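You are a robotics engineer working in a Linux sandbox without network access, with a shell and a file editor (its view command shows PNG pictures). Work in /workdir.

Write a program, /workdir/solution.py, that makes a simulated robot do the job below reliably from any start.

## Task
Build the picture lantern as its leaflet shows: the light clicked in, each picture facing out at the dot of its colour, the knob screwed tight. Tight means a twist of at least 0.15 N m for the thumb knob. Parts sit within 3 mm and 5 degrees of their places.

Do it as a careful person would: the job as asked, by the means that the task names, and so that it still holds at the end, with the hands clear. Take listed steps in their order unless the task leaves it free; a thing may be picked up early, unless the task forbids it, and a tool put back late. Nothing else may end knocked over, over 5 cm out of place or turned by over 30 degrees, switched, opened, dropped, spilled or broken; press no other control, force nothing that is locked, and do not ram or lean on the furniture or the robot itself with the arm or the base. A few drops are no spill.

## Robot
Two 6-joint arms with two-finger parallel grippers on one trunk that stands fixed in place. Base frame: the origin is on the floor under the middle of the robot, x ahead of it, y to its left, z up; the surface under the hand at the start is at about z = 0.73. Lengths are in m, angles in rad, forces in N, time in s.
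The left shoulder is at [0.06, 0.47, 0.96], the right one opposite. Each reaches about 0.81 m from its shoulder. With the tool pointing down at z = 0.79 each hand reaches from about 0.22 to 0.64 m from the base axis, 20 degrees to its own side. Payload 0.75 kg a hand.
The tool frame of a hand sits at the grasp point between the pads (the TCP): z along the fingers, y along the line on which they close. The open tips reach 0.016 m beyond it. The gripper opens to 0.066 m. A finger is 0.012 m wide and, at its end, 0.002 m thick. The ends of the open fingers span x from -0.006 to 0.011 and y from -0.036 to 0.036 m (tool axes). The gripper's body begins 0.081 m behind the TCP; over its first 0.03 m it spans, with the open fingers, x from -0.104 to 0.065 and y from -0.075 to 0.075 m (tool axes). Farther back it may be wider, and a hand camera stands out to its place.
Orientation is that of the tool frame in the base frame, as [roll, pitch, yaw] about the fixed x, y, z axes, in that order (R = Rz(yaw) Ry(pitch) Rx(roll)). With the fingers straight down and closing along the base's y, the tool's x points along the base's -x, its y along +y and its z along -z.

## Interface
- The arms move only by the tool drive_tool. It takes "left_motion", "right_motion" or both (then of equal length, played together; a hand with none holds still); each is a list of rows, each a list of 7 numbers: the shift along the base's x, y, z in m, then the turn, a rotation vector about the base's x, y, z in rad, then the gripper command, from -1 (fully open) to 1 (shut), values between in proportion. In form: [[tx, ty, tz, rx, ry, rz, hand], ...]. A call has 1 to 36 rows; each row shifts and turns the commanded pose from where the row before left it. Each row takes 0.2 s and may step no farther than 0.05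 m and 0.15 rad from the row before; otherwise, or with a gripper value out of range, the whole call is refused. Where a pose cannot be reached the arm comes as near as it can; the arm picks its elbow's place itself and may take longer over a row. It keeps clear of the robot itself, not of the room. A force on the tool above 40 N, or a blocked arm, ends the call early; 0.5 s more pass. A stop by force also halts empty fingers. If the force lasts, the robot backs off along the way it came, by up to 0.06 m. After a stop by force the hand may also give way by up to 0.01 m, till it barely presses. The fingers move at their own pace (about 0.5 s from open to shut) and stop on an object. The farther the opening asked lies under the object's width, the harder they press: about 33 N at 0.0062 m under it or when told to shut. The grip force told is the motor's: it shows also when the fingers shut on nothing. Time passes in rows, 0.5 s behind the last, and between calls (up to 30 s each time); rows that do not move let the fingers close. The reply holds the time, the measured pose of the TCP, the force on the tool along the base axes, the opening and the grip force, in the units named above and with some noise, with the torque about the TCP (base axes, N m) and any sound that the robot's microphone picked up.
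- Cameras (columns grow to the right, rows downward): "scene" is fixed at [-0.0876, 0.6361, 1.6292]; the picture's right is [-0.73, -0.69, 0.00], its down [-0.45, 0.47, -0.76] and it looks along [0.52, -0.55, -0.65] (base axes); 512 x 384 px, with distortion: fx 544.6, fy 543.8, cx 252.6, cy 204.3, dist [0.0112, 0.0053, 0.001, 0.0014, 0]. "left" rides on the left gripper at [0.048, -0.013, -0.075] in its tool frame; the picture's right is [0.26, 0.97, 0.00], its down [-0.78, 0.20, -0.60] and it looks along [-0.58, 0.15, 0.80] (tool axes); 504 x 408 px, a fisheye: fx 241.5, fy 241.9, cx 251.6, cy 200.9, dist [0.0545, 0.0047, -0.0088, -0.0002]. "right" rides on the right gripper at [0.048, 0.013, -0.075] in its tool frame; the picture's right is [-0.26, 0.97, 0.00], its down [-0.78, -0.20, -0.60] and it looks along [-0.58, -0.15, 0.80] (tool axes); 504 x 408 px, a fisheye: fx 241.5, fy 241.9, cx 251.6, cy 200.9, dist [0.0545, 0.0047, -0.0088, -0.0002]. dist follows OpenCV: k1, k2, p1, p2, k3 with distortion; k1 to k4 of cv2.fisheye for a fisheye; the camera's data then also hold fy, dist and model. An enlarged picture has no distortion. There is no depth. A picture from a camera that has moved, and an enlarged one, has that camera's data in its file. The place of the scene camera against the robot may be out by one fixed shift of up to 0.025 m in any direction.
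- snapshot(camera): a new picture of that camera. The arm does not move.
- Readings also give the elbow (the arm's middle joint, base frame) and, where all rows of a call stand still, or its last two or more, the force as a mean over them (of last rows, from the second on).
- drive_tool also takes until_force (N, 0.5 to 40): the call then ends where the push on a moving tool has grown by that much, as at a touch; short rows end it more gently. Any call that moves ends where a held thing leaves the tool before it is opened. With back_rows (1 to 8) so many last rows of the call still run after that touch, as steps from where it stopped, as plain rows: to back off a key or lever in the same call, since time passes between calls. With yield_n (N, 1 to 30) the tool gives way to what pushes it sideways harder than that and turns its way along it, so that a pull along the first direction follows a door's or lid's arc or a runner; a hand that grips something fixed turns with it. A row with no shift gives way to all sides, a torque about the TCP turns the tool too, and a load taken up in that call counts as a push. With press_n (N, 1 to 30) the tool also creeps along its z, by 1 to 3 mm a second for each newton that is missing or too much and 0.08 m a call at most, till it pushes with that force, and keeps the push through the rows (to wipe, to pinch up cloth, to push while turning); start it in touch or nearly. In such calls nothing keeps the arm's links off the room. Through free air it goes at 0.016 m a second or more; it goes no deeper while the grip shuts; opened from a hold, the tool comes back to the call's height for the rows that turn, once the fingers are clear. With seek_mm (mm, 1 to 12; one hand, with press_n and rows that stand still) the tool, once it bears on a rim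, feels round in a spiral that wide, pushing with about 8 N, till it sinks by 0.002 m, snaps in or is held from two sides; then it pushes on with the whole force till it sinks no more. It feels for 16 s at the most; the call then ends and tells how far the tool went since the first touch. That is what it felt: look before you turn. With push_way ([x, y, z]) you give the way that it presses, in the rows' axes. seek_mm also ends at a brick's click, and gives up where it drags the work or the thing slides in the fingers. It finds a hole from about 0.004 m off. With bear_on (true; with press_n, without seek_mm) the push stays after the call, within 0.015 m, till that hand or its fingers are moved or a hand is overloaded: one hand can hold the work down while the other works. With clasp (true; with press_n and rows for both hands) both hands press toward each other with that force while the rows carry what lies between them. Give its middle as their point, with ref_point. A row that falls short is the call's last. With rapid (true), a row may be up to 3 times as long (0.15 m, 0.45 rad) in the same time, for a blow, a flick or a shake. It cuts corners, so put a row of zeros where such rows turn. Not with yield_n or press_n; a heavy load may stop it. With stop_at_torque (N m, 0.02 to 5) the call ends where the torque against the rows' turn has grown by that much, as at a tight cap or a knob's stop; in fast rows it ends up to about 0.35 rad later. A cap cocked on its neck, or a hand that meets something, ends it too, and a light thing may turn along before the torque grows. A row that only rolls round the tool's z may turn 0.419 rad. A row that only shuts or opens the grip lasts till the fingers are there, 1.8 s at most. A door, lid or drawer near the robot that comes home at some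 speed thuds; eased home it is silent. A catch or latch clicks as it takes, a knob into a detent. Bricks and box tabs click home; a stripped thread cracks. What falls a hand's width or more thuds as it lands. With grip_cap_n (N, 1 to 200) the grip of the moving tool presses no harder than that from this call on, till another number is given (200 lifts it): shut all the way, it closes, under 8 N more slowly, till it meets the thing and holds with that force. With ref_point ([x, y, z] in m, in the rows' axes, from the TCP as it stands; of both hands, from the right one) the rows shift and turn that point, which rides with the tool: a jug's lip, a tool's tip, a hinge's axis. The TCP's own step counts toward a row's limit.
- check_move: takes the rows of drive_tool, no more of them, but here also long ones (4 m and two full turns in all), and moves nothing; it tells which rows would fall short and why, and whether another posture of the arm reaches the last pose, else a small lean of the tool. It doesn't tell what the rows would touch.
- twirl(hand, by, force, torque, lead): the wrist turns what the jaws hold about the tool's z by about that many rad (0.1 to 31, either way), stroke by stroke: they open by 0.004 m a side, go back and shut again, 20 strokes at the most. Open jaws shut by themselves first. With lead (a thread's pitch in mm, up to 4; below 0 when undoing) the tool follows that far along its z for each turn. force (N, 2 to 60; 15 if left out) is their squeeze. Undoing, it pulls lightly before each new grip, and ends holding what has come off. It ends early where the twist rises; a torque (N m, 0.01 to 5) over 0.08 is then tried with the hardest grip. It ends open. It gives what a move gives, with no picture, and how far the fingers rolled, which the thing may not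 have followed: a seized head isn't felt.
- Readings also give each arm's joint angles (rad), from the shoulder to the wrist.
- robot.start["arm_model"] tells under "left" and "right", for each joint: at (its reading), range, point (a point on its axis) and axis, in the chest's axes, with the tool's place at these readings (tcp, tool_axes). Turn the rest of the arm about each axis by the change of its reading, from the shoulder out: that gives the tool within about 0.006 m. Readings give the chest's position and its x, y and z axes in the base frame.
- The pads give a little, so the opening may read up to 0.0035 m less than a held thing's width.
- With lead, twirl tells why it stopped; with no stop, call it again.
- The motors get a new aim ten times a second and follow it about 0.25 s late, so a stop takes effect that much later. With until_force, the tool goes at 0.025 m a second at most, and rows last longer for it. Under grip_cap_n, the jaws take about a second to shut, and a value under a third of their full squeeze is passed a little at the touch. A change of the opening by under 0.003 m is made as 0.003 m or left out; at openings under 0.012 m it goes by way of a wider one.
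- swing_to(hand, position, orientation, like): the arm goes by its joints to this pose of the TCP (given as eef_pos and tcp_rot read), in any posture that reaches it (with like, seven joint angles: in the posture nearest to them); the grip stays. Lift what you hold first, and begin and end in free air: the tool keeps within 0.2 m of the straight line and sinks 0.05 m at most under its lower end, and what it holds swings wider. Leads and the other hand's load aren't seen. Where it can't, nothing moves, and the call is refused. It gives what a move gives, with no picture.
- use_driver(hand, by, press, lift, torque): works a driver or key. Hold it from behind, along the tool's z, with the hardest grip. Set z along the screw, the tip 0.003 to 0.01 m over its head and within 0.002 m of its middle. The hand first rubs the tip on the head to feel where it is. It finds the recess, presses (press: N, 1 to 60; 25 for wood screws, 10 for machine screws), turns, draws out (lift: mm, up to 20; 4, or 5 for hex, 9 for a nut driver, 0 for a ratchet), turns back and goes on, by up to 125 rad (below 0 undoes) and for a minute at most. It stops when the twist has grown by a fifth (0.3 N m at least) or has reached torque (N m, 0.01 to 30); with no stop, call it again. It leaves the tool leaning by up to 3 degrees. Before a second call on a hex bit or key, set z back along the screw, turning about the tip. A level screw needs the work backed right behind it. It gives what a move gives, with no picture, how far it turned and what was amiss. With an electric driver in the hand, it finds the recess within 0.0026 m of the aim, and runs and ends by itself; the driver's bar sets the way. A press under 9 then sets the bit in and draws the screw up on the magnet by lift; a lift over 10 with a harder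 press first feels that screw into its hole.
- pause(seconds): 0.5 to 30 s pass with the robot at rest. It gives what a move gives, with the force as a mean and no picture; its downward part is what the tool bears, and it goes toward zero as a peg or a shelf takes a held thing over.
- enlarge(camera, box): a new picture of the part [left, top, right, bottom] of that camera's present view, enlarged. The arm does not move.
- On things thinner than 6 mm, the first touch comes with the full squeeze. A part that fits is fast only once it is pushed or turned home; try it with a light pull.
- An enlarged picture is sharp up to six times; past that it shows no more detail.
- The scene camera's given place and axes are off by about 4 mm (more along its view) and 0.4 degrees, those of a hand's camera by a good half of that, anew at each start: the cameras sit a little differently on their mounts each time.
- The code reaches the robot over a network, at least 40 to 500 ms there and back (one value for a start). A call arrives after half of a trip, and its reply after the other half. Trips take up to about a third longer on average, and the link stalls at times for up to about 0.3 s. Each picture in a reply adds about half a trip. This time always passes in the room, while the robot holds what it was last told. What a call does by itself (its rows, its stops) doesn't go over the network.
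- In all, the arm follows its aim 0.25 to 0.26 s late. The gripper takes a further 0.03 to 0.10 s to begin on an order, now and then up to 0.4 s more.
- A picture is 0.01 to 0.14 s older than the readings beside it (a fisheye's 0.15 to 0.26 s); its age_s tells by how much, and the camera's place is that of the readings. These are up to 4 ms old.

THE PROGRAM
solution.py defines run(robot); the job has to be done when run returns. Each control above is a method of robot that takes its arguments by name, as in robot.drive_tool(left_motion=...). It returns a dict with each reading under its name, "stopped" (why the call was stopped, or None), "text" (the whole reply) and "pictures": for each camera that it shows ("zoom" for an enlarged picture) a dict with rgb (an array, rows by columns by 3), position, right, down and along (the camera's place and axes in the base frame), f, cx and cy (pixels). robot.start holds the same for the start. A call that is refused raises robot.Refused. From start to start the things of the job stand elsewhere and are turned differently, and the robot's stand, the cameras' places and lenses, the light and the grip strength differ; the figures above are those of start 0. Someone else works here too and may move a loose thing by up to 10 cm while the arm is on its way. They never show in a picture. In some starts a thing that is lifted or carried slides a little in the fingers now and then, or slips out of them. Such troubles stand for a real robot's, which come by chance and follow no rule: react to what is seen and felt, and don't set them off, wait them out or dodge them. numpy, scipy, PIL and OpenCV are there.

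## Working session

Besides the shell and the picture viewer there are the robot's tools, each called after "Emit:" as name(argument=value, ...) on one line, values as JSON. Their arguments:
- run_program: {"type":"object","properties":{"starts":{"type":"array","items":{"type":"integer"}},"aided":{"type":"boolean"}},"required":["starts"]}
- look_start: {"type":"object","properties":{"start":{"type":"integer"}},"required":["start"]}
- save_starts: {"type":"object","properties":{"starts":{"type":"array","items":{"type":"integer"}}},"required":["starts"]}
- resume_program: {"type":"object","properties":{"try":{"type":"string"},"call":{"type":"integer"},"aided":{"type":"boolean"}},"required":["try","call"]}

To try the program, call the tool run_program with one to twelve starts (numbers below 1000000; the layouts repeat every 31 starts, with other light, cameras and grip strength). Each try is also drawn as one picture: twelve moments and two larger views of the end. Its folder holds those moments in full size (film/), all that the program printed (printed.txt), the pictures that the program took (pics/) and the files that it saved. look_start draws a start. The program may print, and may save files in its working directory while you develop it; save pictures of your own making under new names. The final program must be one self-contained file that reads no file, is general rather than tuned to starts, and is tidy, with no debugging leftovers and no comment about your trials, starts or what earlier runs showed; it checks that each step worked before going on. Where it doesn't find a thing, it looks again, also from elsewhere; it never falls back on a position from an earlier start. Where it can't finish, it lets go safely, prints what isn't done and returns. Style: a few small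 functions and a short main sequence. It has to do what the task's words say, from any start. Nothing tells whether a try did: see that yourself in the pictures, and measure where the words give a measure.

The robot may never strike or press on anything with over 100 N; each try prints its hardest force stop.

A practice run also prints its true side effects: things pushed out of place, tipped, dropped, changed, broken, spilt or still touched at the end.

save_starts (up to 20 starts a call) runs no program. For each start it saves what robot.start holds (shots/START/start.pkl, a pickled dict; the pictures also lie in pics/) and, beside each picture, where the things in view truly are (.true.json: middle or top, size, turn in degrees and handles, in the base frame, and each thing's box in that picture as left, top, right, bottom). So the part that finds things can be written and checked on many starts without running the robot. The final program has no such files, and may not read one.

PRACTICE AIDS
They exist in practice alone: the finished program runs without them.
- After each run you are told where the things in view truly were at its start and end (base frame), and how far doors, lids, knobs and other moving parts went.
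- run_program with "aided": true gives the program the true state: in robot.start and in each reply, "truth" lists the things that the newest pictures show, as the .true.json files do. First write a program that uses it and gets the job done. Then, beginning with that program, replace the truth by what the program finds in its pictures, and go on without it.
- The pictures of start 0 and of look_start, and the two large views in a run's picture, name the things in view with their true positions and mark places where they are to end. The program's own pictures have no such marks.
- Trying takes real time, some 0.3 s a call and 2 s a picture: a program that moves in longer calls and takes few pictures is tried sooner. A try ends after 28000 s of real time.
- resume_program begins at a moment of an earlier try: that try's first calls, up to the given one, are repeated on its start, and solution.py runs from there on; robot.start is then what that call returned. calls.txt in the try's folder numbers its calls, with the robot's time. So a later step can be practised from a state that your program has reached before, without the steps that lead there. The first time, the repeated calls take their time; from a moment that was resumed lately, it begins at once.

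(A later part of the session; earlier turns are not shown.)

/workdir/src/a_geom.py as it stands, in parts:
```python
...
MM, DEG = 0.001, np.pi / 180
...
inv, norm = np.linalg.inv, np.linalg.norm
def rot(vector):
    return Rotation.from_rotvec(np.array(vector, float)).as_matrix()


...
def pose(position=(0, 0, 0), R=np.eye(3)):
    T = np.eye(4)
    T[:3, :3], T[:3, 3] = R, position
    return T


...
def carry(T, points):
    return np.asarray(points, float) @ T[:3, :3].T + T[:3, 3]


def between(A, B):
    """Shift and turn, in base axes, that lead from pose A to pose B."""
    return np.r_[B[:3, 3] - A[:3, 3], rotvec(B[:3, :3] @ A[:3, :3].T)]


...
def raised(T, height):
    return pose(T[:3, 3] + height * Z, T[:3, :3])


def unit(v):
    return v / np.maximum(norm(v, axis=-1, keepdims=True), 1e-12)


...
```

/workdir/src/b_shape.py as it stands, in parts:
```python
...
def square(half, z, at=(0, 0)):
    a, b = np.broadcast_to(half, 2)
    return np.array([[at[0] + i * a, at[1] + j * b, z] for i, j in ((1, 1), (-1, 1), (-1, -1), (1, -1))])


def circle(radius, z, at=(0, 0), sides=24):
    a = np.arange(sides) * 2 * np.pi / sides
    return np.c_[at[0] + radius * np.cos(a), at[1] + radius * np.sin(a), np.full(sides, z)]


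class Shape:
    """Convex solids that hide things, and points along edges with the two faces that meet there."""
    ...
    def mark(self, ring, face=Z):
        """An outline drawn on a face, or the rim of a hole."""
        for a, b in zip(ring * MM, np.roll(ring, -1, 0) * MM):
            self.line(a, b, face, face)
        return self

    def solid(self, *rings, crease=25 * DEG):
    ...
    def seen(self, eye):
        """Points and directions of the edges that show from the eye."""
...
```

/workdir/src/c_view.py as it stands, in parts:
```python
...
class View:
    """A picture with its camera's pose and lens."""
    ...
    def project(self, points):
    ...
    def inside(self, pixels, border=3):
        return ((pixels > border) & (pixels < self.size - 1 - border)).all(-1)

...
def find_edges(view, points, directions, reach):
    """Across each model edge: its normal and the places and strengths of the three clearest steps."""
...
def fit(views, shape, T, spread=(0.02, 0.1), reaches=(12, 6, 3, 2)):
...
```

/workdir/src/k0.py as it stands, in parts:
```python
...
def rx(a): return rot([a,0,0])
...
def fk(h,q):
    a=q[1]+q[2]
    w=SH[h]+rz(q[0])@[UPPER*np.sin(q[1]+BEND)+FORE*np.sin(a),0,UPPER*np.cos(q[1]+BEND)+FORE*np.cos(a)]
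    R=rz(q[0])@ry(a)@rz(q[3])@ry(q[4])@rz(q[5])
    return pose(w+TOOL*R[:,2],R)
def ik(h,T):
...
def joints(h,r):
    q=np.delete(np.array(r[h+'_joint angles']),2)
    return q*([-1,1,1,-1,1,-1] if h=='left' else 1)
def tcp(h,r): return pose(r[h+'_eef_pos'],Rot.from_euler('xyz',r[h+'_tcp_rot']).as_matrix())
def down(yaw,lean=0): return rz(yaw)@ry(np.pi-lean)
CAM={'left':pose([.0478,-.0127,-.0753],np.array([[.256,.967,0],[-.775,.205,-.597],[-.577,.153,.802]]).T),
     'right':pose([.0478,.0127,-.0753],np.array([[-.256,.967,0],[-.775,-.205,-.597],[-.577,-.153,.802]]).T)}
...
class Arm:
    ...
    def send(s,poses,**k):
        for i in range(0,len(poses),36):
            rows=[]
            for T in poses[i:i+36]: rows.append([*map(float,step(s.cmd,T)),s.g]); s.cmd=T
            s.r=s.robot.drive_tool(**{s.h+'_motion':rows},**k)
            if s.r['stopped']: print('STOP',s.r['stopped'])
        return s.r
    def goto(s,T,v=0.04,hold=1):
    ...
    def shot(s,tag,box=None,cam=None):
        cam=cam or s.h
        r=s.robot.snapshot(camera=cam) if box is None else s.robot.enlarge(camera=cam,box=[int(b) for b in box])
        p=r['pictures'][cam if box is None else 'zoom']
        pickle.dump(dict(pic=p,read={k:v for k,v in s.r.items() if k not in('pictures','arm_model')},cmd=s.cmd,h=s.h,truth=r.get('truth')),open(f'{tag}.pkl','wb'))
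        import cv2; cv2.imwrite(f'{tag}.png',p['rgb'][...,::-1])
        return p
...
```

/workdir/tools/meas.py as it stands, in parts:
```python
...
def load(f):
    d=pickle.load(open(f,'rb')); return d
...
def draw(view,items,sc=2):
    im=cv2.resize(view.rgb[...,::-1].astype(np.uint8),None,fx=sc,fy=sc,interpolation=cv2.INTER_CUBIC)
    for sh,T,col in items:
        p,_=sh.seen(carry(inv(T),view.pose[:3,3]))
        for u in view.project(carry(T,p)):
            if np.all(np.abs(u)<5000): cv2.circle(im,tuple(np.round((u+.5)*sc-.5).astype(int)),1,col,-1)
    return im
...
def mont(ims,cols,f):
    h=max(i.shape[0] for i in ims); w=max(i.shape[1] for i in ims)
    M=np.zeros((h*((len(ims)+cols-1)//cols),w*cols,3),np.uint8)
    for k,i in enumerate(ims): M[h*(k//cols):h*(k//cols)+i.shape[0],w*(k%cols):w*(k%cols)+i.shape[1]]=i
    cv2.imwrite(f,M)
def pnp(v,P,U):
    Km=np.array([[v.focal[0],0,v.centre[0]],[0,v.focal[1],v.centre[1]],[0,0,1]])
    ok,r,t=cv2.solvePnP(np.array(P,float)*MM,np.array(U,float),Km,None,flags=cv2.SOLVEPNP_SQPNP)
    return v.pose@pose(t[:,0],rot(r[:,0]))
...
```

View /workdir/tmp/a.png

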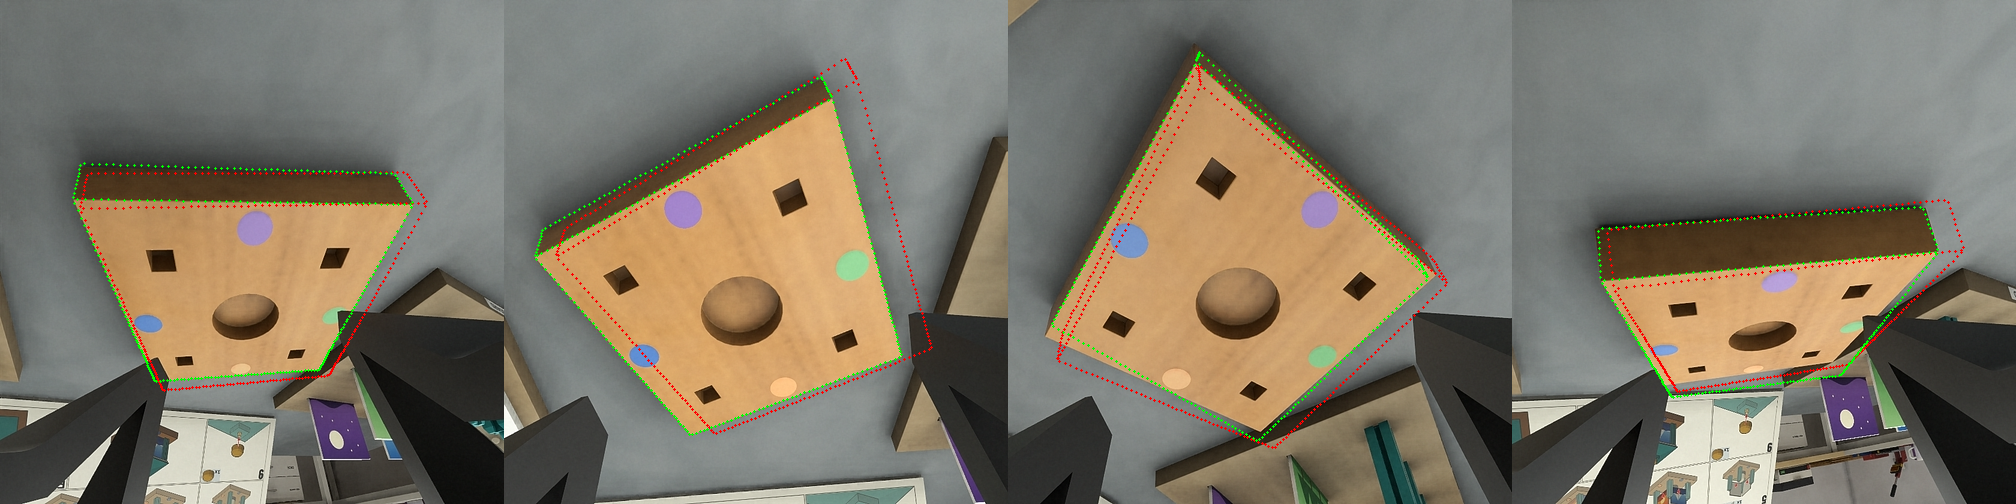

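```bash
cd /workdir; cat > tmp/m2.py <<'E'
exec(open('/workdir/tools/meas.py').read())
from scipy.optimize import least_squares
def V(n,run='004_start0'): return View(load(f'/workdir/runs/{run}/{n}.pkl')['pic'])
def ringfit(v,T,ring,reach=3):
    "mean outward offset per side, mm"
    out=[];c=ring.mean(0)
    pts=[]
    for a,b in zip(ring*MM,np.roll(ring,-1,0)*MM):
        P=a+np.outer(np.linspace(.25,.75,7),b-a); D=np.tile(unit(b-a),(7,1))
        ac,pl,st=find_edges(v,carry(T,P),D@T[:3,:3].T,reach)
        n=np.cross(D[0],Z)
        u=v.project(carry(T,P)); du=((v.project(carry(T,P+n*1e-4))-u)*ac).sum(1)*10
        out.append(np.median((pl[:,0]-(u*ac).sum(1))/du))
    return np.array(out)
if __name__=='__main__':
    base=Shape().solid(square(75,0),square(75,26))
    T0=pose([0.574,-0.013,0.73],rot(24*DEG*Z))
    for n in 'base1','base2':
        T,q,r=fit([V(n+'_f')],base,T0,reaches=(25,15,12,6,3,2)); v=V(n+'_z'); T,q,r=fit([v],base,T,reaches=(3,2,2))
        for i,j in ((1,1),(-1,1),(-1,-1),(1,-1)): print('sock',i,j,ringfit(v,T,square(5.5,26,(45*i,45*j)),5))
        print('hole',ringfit(v,T,circle(20,26,sides=48),8)[::4])
        for i,j in ((1,0),(0,1),(-1,0),(0,-1)): print('dot',i,j,ringfit(v,T,circle(8,26,(64*i,64*j),sides=32),5)[::4])
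E
python3 tmp/m2.py
```

```text
sock 1 1 [ 1.7  -0.33 -0.31  1.15]
sock -1 1 [ 1.93  2.02 -0.33 -0.3 ]
sock -1 -1 [-0.28  1.67  1.91 -0.15]
sock 1 -1 [-0.4  -0.58  1.67  1.45]
hole [2.24 2.19 2.28 2.34 2.43 2.56 2.54 2.68 2.49 2.33 2.29 2.23]
dot 1 0 [2.34 0.25 0.23 0.59 0.73 0.49 0.34 0.38]
dot 0 1 [ 0.93 -5.92 -2.41 -1.9  -3.92  0.48  0.93  1.08]
dot -1 0 [ 1.82  1.42  0.61 -0.4  -0.72 -0.42  0.57  1.45]
dot 0 -1 [ 0.84  1.22  0.96  0.39 -0.16 -0.56  3.31  0.45]
sock 1 1 [ 1.79 -0.28 -0.51  1.87]
sock -1 1 [ 1.88  1.94 -0.33 -0.2 ]
sock -1 -1 [-0.25  1.86  1.92 -0.26]
sock 1 -1 [-0.34 -0.26  1.84  1.71]
hole [2.37 2.4  2.43 2.48 2.55 2.59 2.53 2.48 2.45 2.4  2.34 2.5 ]
dot 1 0 [2.99 0.07 0.32 0.73 0.95 0.9  0.66 5.  ]
dot 0 1 [ 0.72 -0.01 -0.48 -0.42  0.21  0.92  1.4   1.34]
dot -1 0 [ 1.6   1.04  0.2  -0.44 -0.57 -0.07  0.8   1.49]
dot 0 -1 [ 0.69  1.05  0.94  0.49  0.05 -0.27  3.21  0.25]
```

View /workdir/tmp/b.png

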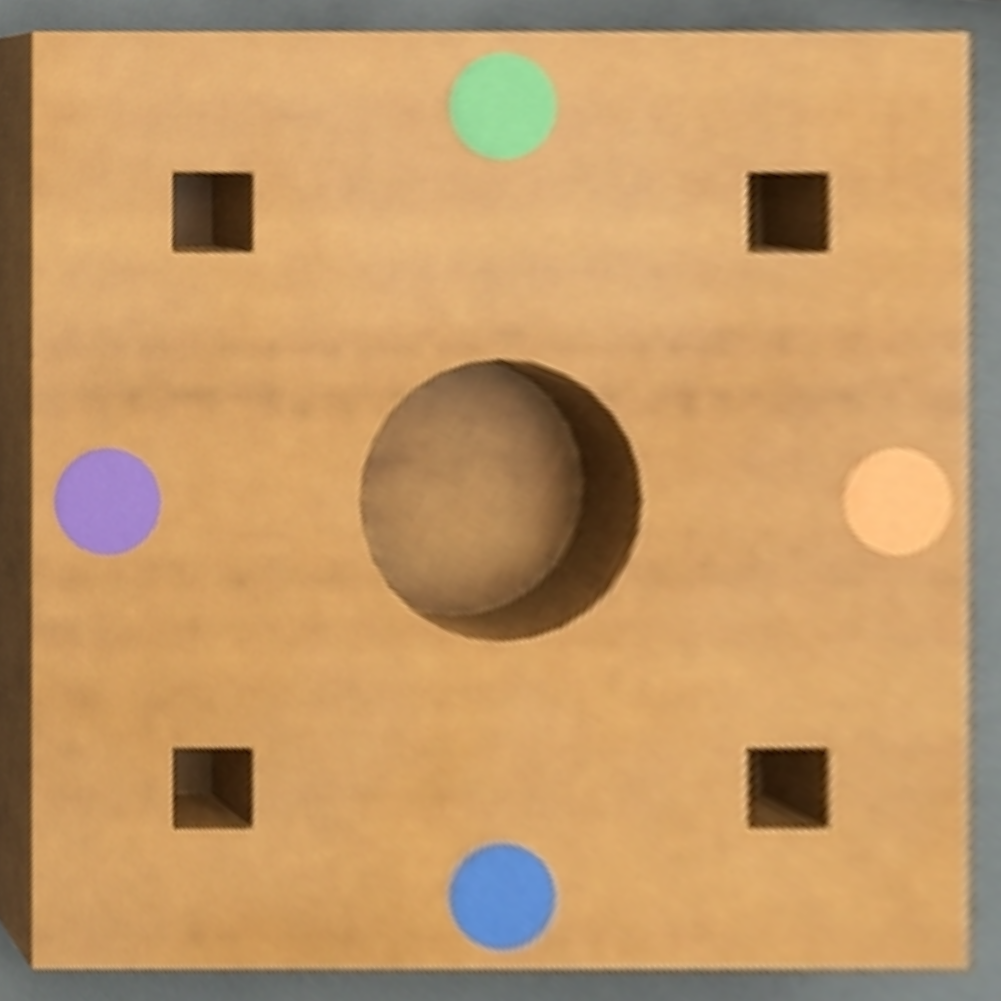

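```bash
cd /workdir; cat >> tools/meas.py <<'E'
def V(n,run='004_start0'): return View(load(f'/workdir/runs/{run}/{n}.pkl')['pic'])
def escore(views,Ts,sh):
    tot=[]
    for v,T in zip(views,Ts):
        P,D=sh.seen(carry(inv(T),v.pose[:3,3])); k=v.inside(v.project(carry(T,P))); P,D=P[k],D[k]
        ac,pl,st=find_edges(v,carry(T,P),D@T[:3,:3].T,6)
        g=pl-(v.project(carry(T,P))*ac).sum(1,keepdims=True)
        tot.append(((st/(st+0.1))**2*(1/(1+(g/1.0)**2)+0.5/(1+(g/3)**2))).max(1))
    return np.concatenate(tot).mean()
def parfit(views,Ts,make,par,steps=(0.6,0.3,0.15,0.08,0.05),free=None,spread=(0.02,0.1)):
    par=dict(par)
    for st in steps:
        sh=make(**par); Ts=[fit([v],sh,T,spread=spread,reaches=(4,2,2))[0] for v,T in zip(views,Ts)]
        for k in free or par:
            c=[par[k]+st*i for i in (-3,-2,-1,0,1,2,3)]
            s=[]
            for x in c:
                try: s.append(escore(views,Ts,make(**{**par,k:x})))
                except Exception: s.append(-1)
            par[k]=c[int(np.argmax(s))]
    print({k:round(x,2) for k,x in par.items()},max(s))
    return par,Ts
E
cat > tmp/m3.py <<'E'
exec(open('/workdir/tools/meas.py').read())
vs=[V(f'plate{i}_z') for i in range(3)]
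U=[[(83,79),(419,148),(327,398),(92,375)],[(64,202),(422,190),(319,339),(116,360)],[(225,6),(426,246),(234,387),(26,269)]]
def mk(t,hp,hr,b,bz,b2,bz2,sr,sz,sr2):
    s=Shape(1.5).solid(square(57,0),square(57,t)).solid(square(b,t),square(b,bz),square(b2,bz2)).solid(circle(sr,bz2),circle(sr,sz),circle(sr2,50),crease=20*DEG)
    for x,y,_ in square(hp,0): s.mark(circle(hr,t,(x,y),12))
    return s
Ts=[pnp(v,[(-57,-57,7),(-57,57,7),(57,57,7),(57,-57,7)],u) for v,u in zip(vs,U)]
p,Ts=parfit(vs,Ts,mk,dict(t=7,hp=46,hr=3.4,b=11,bz=16,b2=9,bz2=19,sr=3,sz=48.5,sr2=2.3))
ims=[draw(v,[(mk(**p),T,(0,0,255))],1.3) for v,T in zip(vs,Ts)]
vs=[V(f'roof{i}_z') for i in range(3)]
U=[[(149,14),(441,218),(275,425),(38,331)],None,[(0,184),(353,25),(395,318),(165,391)]]
def mk(t,b,bz,hr):
    return Shape(1.5).solid(square(60,0),square(60,t),square(b,bz),crease=8*DEG).solid(square(b,bz),square(b,34)).mark(circle(hr,34,sides=12))
Ts=[pnp(vs[i],[(-60,-60,3),(-60,60,3),(60,60,3),(60,-60,3)],U[i]) for i in (0,2)]
Ts.insert(1,pnp(vs[1],[(-60,-60,3),(-60,60,3),(60,-60,3),(0,0,34)],[(200,161),(466,258),(90,354),(274,378)]))
p,Ts=parfit(vs,Ts,mk,dict(t=3,b=15,bz=22,hr=3.7))
ims+=[draw(v,[(mk(**p),T,(0,0,255))],1.3) for v,T in zip(vs,Ts)]
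mont(ims,3,'/workdir/tmp/a.png')
E
time python3 tmp/m3.py
```

```text
{'t': 7.0, 'hp': 45.95, 'hr': 3.7, 'b': 7.76, 'bz': 15.46, 'b2': 9.99, 'bz2': 21.34, 'sr': 3.82, 'sz': 49.76, 'sr2': 3.03} 1.189019972218096
{'t': 3.0, 'b': 16.05, 'bz': 22.08, 'hr': 4.68} 1.193005907899814
real	0m10.231s
user	0m9.908s
sys	0m0.289s
```

View /workdir/tmp/a.png

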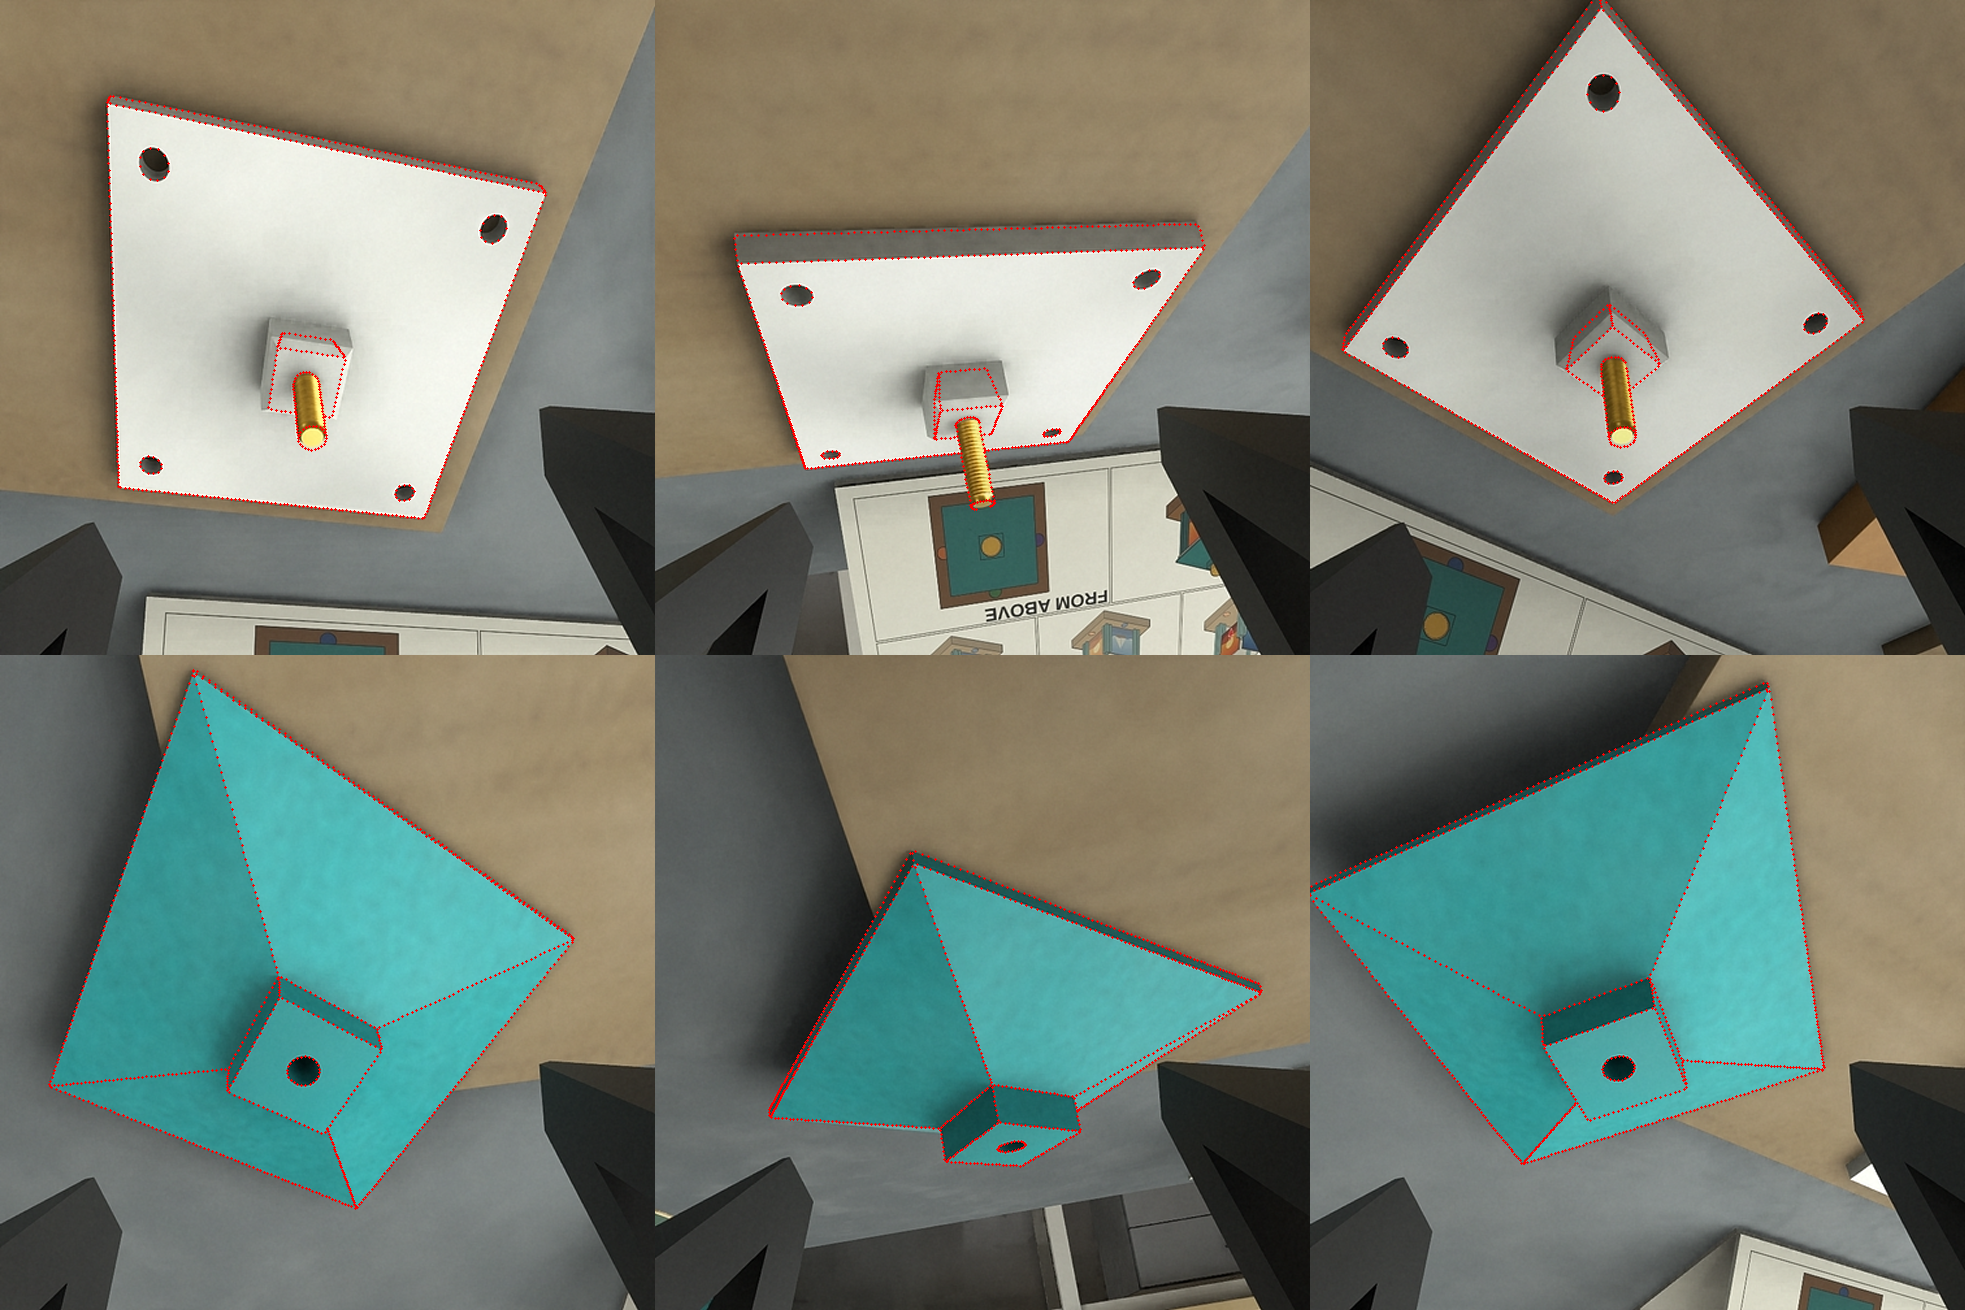

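```bash
cd /workdir; cat > tmp/m4.py <<'E'
exec(open('/workdir/tools/meas.py').read())
vs=[V(f'plate{i}_z') for i in range(3)]
U=[[(83,79),(419,148),(327,398),(92,375)],[(64,202),(422,190),(319,339),(116,360)],[(225,6),(426,246),(234,387),(26,269)]]
def mk(b,bz,b2,bz2):
    s=Shape(1.5).solid(square(57,0),square(57,7)).solid(square(b,7),square(b,bz),square(b2,bz2)).solid(circle(3.9,bz2),circle(3.9,48.8),circle(3,50),crease=20*DEG)
    for x,y,_ in square(46,0): s.mark(circle(3.7,7,(x,y),12))
    return s
Ts=[pnp(v,[(-57,-57,7),(-57,57,7),(57,57,7),(57,-57,7)],u) for v,u in zip(vs,U)]
p,Ts=parfit(vs,Ts,mk,dict(b=12,bz=18,b2=10,bz2=21),steps=(0.3,0.15,0.08))
ims=[draw(V('plate2_z'),[(mk(**p),Ts[2],(0,0,255))],1)]
def start(v,c,u):
    T=pose(c); 
    for _ in range(5):
        e=np.array(u)-v.project(T[:3,3]); d=(T[:3,3]-v.pose[:3,3])@v.pose[:3,2]
        T[:3,3]+=v.pose[:3,:2]@e*d/v.focal[0]
    return T
def go(name,c,us,h,mk,par):
    vs=[V(f'{name}{i}_z') for i in range(2)]
    Ts=[raised(start(v,np.array(c)+h*MM*Z,u),-h*MM) for v,u in zip(vs,us)]
    Ts=[fit([v],mk(**par),T,spread=(0.01,0.05),reaches=(20,12,8,6,4))[0] for v,T in zip(vs,Ts)]
    p,Ts=parfit(vs,Ts,mk,par,steps=(0.4,0.3,0.2,0.15,0.08,0.05),spread=(0.01,0.05))
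    print([between(pose(c),T)*[1e3,1e3,1e3,57,57,57] for T in Ts])
    ims.extend(draw(v,[(mk(**p),T,(0,0,255))],1) for v,T in zip(vs,Ts))
def mk(h,r,h2,r2,h3):
    return Shape(1.5).solid(circle(22,12),circle(22,h)).solid(circle(r,h),circle(r,h2),circle(r2,h3))
go('module',[0.54,-0.385,0.735],[(236,346),(305,427)],33,mk,dict(h=24,r=16,h2=31,r2=14.5,h3=33))
def mk(h,r2,h2,r3):
    return Shape(1.5).solid(circle(14,0),circle(14,h),circle(r2,h2),circle(r3,19),crease=30*DEG)
go('knob',[0.48,-0.259,0.73],[(239,318),(288,368)],17,mk,dict(h=13,r2=11,h2=17,r3=5))
def mk(h,r2,h2,r3):
    return Shape(1.5).solid(circle(19.5,0),circle(19.5,h),circle(r2,h2),circle(r3,43),crease=30*DEG)
go('globe',[0.467,-0.161,0.73],[(230,330),(293,420)],38,mk,dict(h=33,r2=16,h2=40,r3=8))
mont(ims,4,'/workdir/tmp/a.png')
vs=[V('ptop0_z'),V('ptop1_z')]
def mk(top,sh,c,g,o2,g2,pr,pz,pr2):
    s=Shape(1).solid(square(c,12),square(c,top)).solid(circle(pr,top),circle(pr,pz),circle(pr2,109),crease=20*DEG)
    for x,y,_ in square(1,0): s.solid(square((9-g)/2,12,(x*(9+g)/2,y*(9+g)/2)),square((9-g)/2,sh,(x*(9+g)/2,y*(9+g)/2)),square((o2-g2)/2,top,(x*(o2+g2)/2,y*(o2+g2)/2)),crease=8*DEG)
    return s
f=1/1.3
P0=[(-9,-9,95),(-9,9,95),(8,8,101),(8,-8,101),(0,0,109),(-9,-9,12),(-9,9,12)]
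T0=pnp(vs[0],P0,np.array([(150,125),(390,189),(331,433),(102,379),(245,318),(175,52),(333,94)])*f)
T1=pnp(vs[1],[(-9,-9,95),(-9,9,95),(8,8,101),(8,-8,101),(0,0,109),(-8,-8,101),(-8,8,101)],(np.array([(815,164),(1076,230),(997,399),(802,352),(897,427),(817,246),(1040,301)])-[655,0])*f)
p,Ts=parfit(vs,[T0,T1],mk,dict(top=101,sh=95,c=5,g=2,o2=7.8,g2=3.2,pr=3,pz=106,pr2=1.6),steps=(0.3,0.2,0.15,0.08,0.05))
mont([draw(v,[(mk(**p),T,(0,0,255))],1.5) for v,T in zip(vs,Ts)],2,'/workdir/tmp/b.png')
E
time python3 tmp/m4.py
```

```text
{'b': 12.0, 'bz': 18.9, 'b2': 10.08, 'bz2': 21.97} 1.2138617457902254
{'h': 24.13, 'r': 16.0, 'h2': 29.8, 'r2': 14.5, 'h3': 33.0} 0.9355239734133948
[array([-1.64, -4.3 , -0.42, -1.17,  1.09,  0.74]), array([12.76,  4.58,  7.59,  1.96,  0.16,  0.6 ])]
{'h': 13.2, 'r2': 10.63, 'h2': 16.85, 'r3': 5.8} 0.8425424611989496
[array([ 1.7 , -6.09, -7.45, -1.59, -0.18, -1.58]), array([-2.28, -0.58, 12.71, -0.3 , -2.3 , -1.56])]
{'h': 32.25, 'r2': 16.0, 'h2': 40.0, 'r3': 6.56} 0.8584089341626363
[array([ 1.1 , -7.45, -1.81, -1.7 ,  0.86,  1.2 ]), array([12.37,  6.1 ,  5.22,  1.51,  0.47,  2.1 ])]
{'top': 100.95, 'sh': 95.95, 'c': 5.07, 'g': 1.92, 'o2': 7.5, 'g2': 3.42, 'pr': 2.95, 'pz': 104.71, 'pr2': 1.6} 1.0247007983701526
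real	0m17.594s
user	0m16.497s
sys	0m0.233s
```

View /workdir/tmp/a.png

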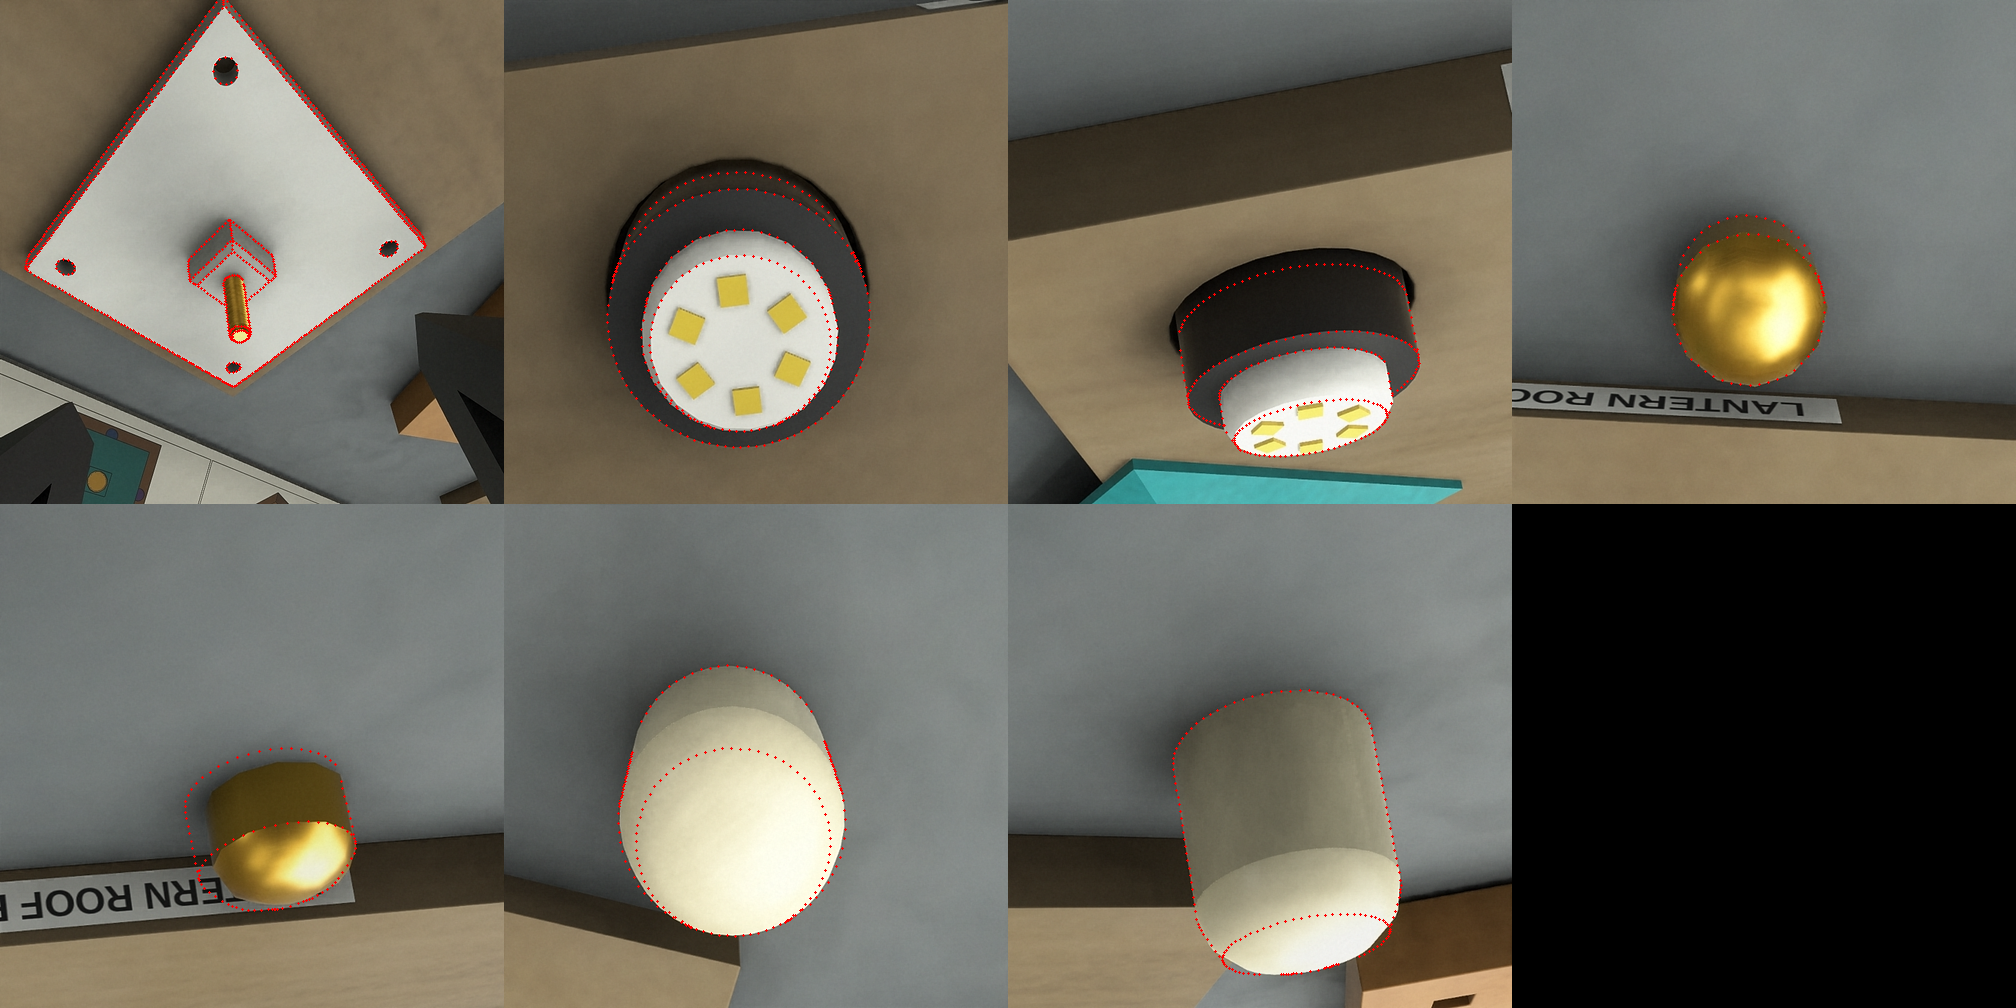

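View /workdir/tmp/b.png

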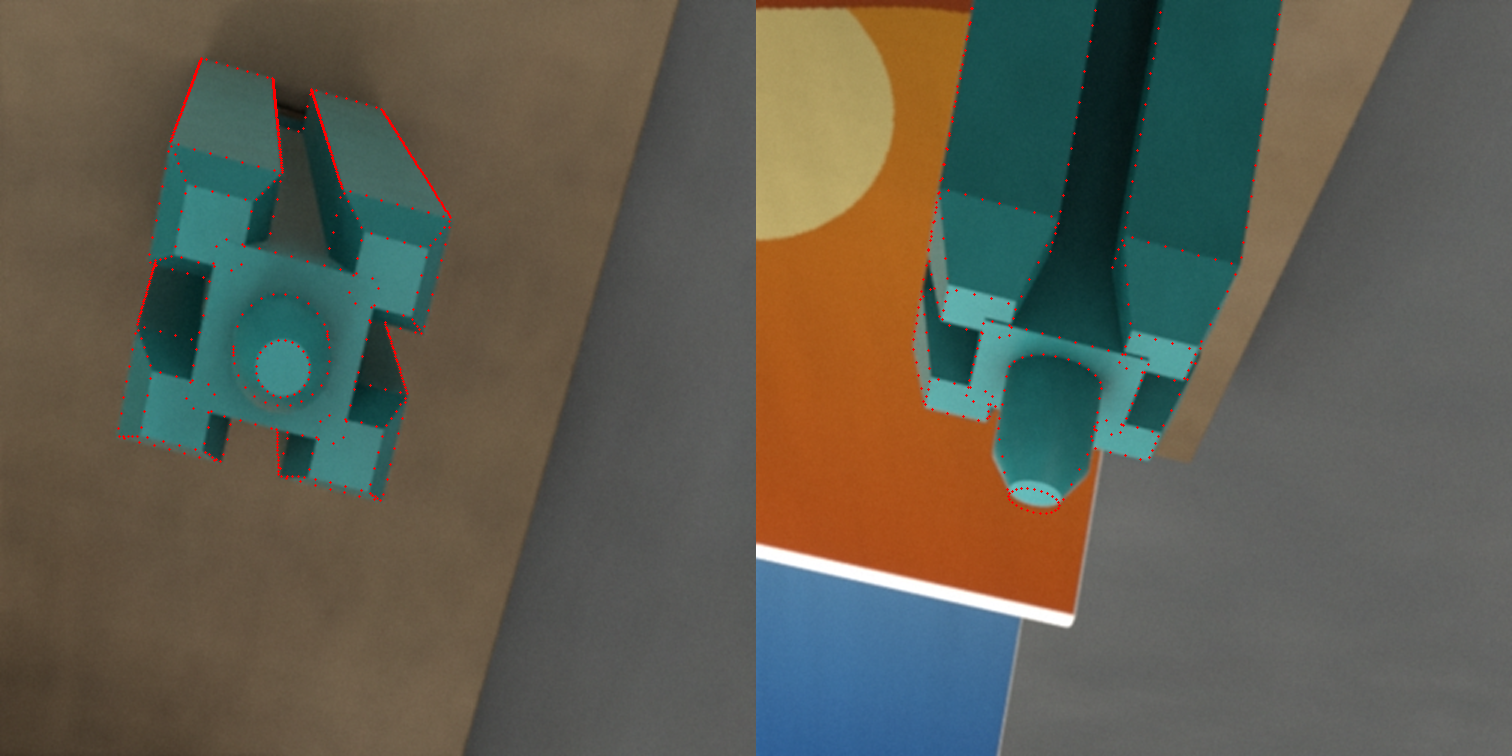

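```bash
cd /workdir; cat > solution.py <<'E'
import sys; sys.path.insert(0,'/workdir/src')
from k0 import *
def run(robot):
    t0=time.time(); print('wall',t0)
    Rr,L=Arm(robot,'right'),Arm(robot,'left')
    T={t['name']:t for t in robot.start['truth']}
    pickle.dump(T,open('truth.pkl','wb'))
    rng=np.random.default_rng(1)
    c=np.array(T['lantern base']['centre'])
    park={'left':pose([0.3,0.45,1.02],down(0)),'right':pose([0.3,-0.45,1.02],down(0))}
    L.goto(park['left'],hold=0)
    for a in (Rr,L):
        n=0; s=1 if a.h=='right' else -1
        a.goto(pose([0.35,-s*0.1,1.0],down(s*0.7)),hold=0)
        while n<16:
            P=pose([rng.uniform(.3,.56),c[1]+rng.uniform(-.22,.22),rng.uniform(.91,1.0)],rx(rng.uniform(-.3,.3))@down(rng.uniform(-1.6,1.6),rng.uniform(-.1,.8)))
            q=ik(a.h,P)
            if q is None or q[2]<0.5 or abs(q[3])>1.2: continue
            C=P@CAM[a.h]; u=(c-C[:3,3])@C[:3,:3]; u/=np.linalg.norm(u)
            if not(-0.5<u[1]<-0.2 and abs(u[0])<0.45): continue
            a.goto(P,hold=2); a.shot(f'{a.h}{n}'); n+=1
        a.goto(park[a.h],hold=0)
    print('wall',time.time()-t0)
    # friction
    a=Rr; P=pose([0.4,-0.1,0.93],down(0.7,0.2)); a.goto(P,hold=1); q0=ik('right',P); log=[]
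    def rec():
        log.append((a.r['t'],ik('right',a.cmd),joints('right',a.r),tcp('right',a.r),a.r['right_ft_force'],a.r['right_moment']))
    for sg in (1,-1,1):
        a.send([fk('right',q0-sg*0.04)]*2+[fk('right',q0-sg*0.02),P]); rec()
        for w in (0.5,3): a.r=robot.pause(seconds=w); rec()
        a.shot(f'fr{len(log)}')
    for k in range(1,9):
        a.send([fk('right',q0-0.004*k)]); rec()
    for amp,n in ((0.03,10),(0.02,8),(0.04,14)):
        a.send([fk('right',q0+amp*(1-i/n)*(-1)**i) for i in range(n)]+[P]); rec()
        a.send([fk('right',q0-0.04)]*2); rec()
    pickle.dump(log,open('fr.pkl','wb'))
    # gripper portraits
    Rr.goto(pose([0.36,-0.06,0.95],down(0)),hold=0)
    L.goto(pose([0.36,0.12,0.99],down(-np.pi/2,0.8)),hold=2); L.shot('g0'); 
    Rr.goto(pose([0.36,-0.06,0.95],down(np.pi/2)),hold=2); L.shot('g1'); 
    for g in (-0.3,0.4,1):
        Rr.g=g; Rr.send([Rr.cmd]*3); print(g,Rr.r['right_width']); Rr.shot(f'w{g}')
    L.shot('g2')
    print('wall',time.time()-t0)
E
```

```text
(no output)
```

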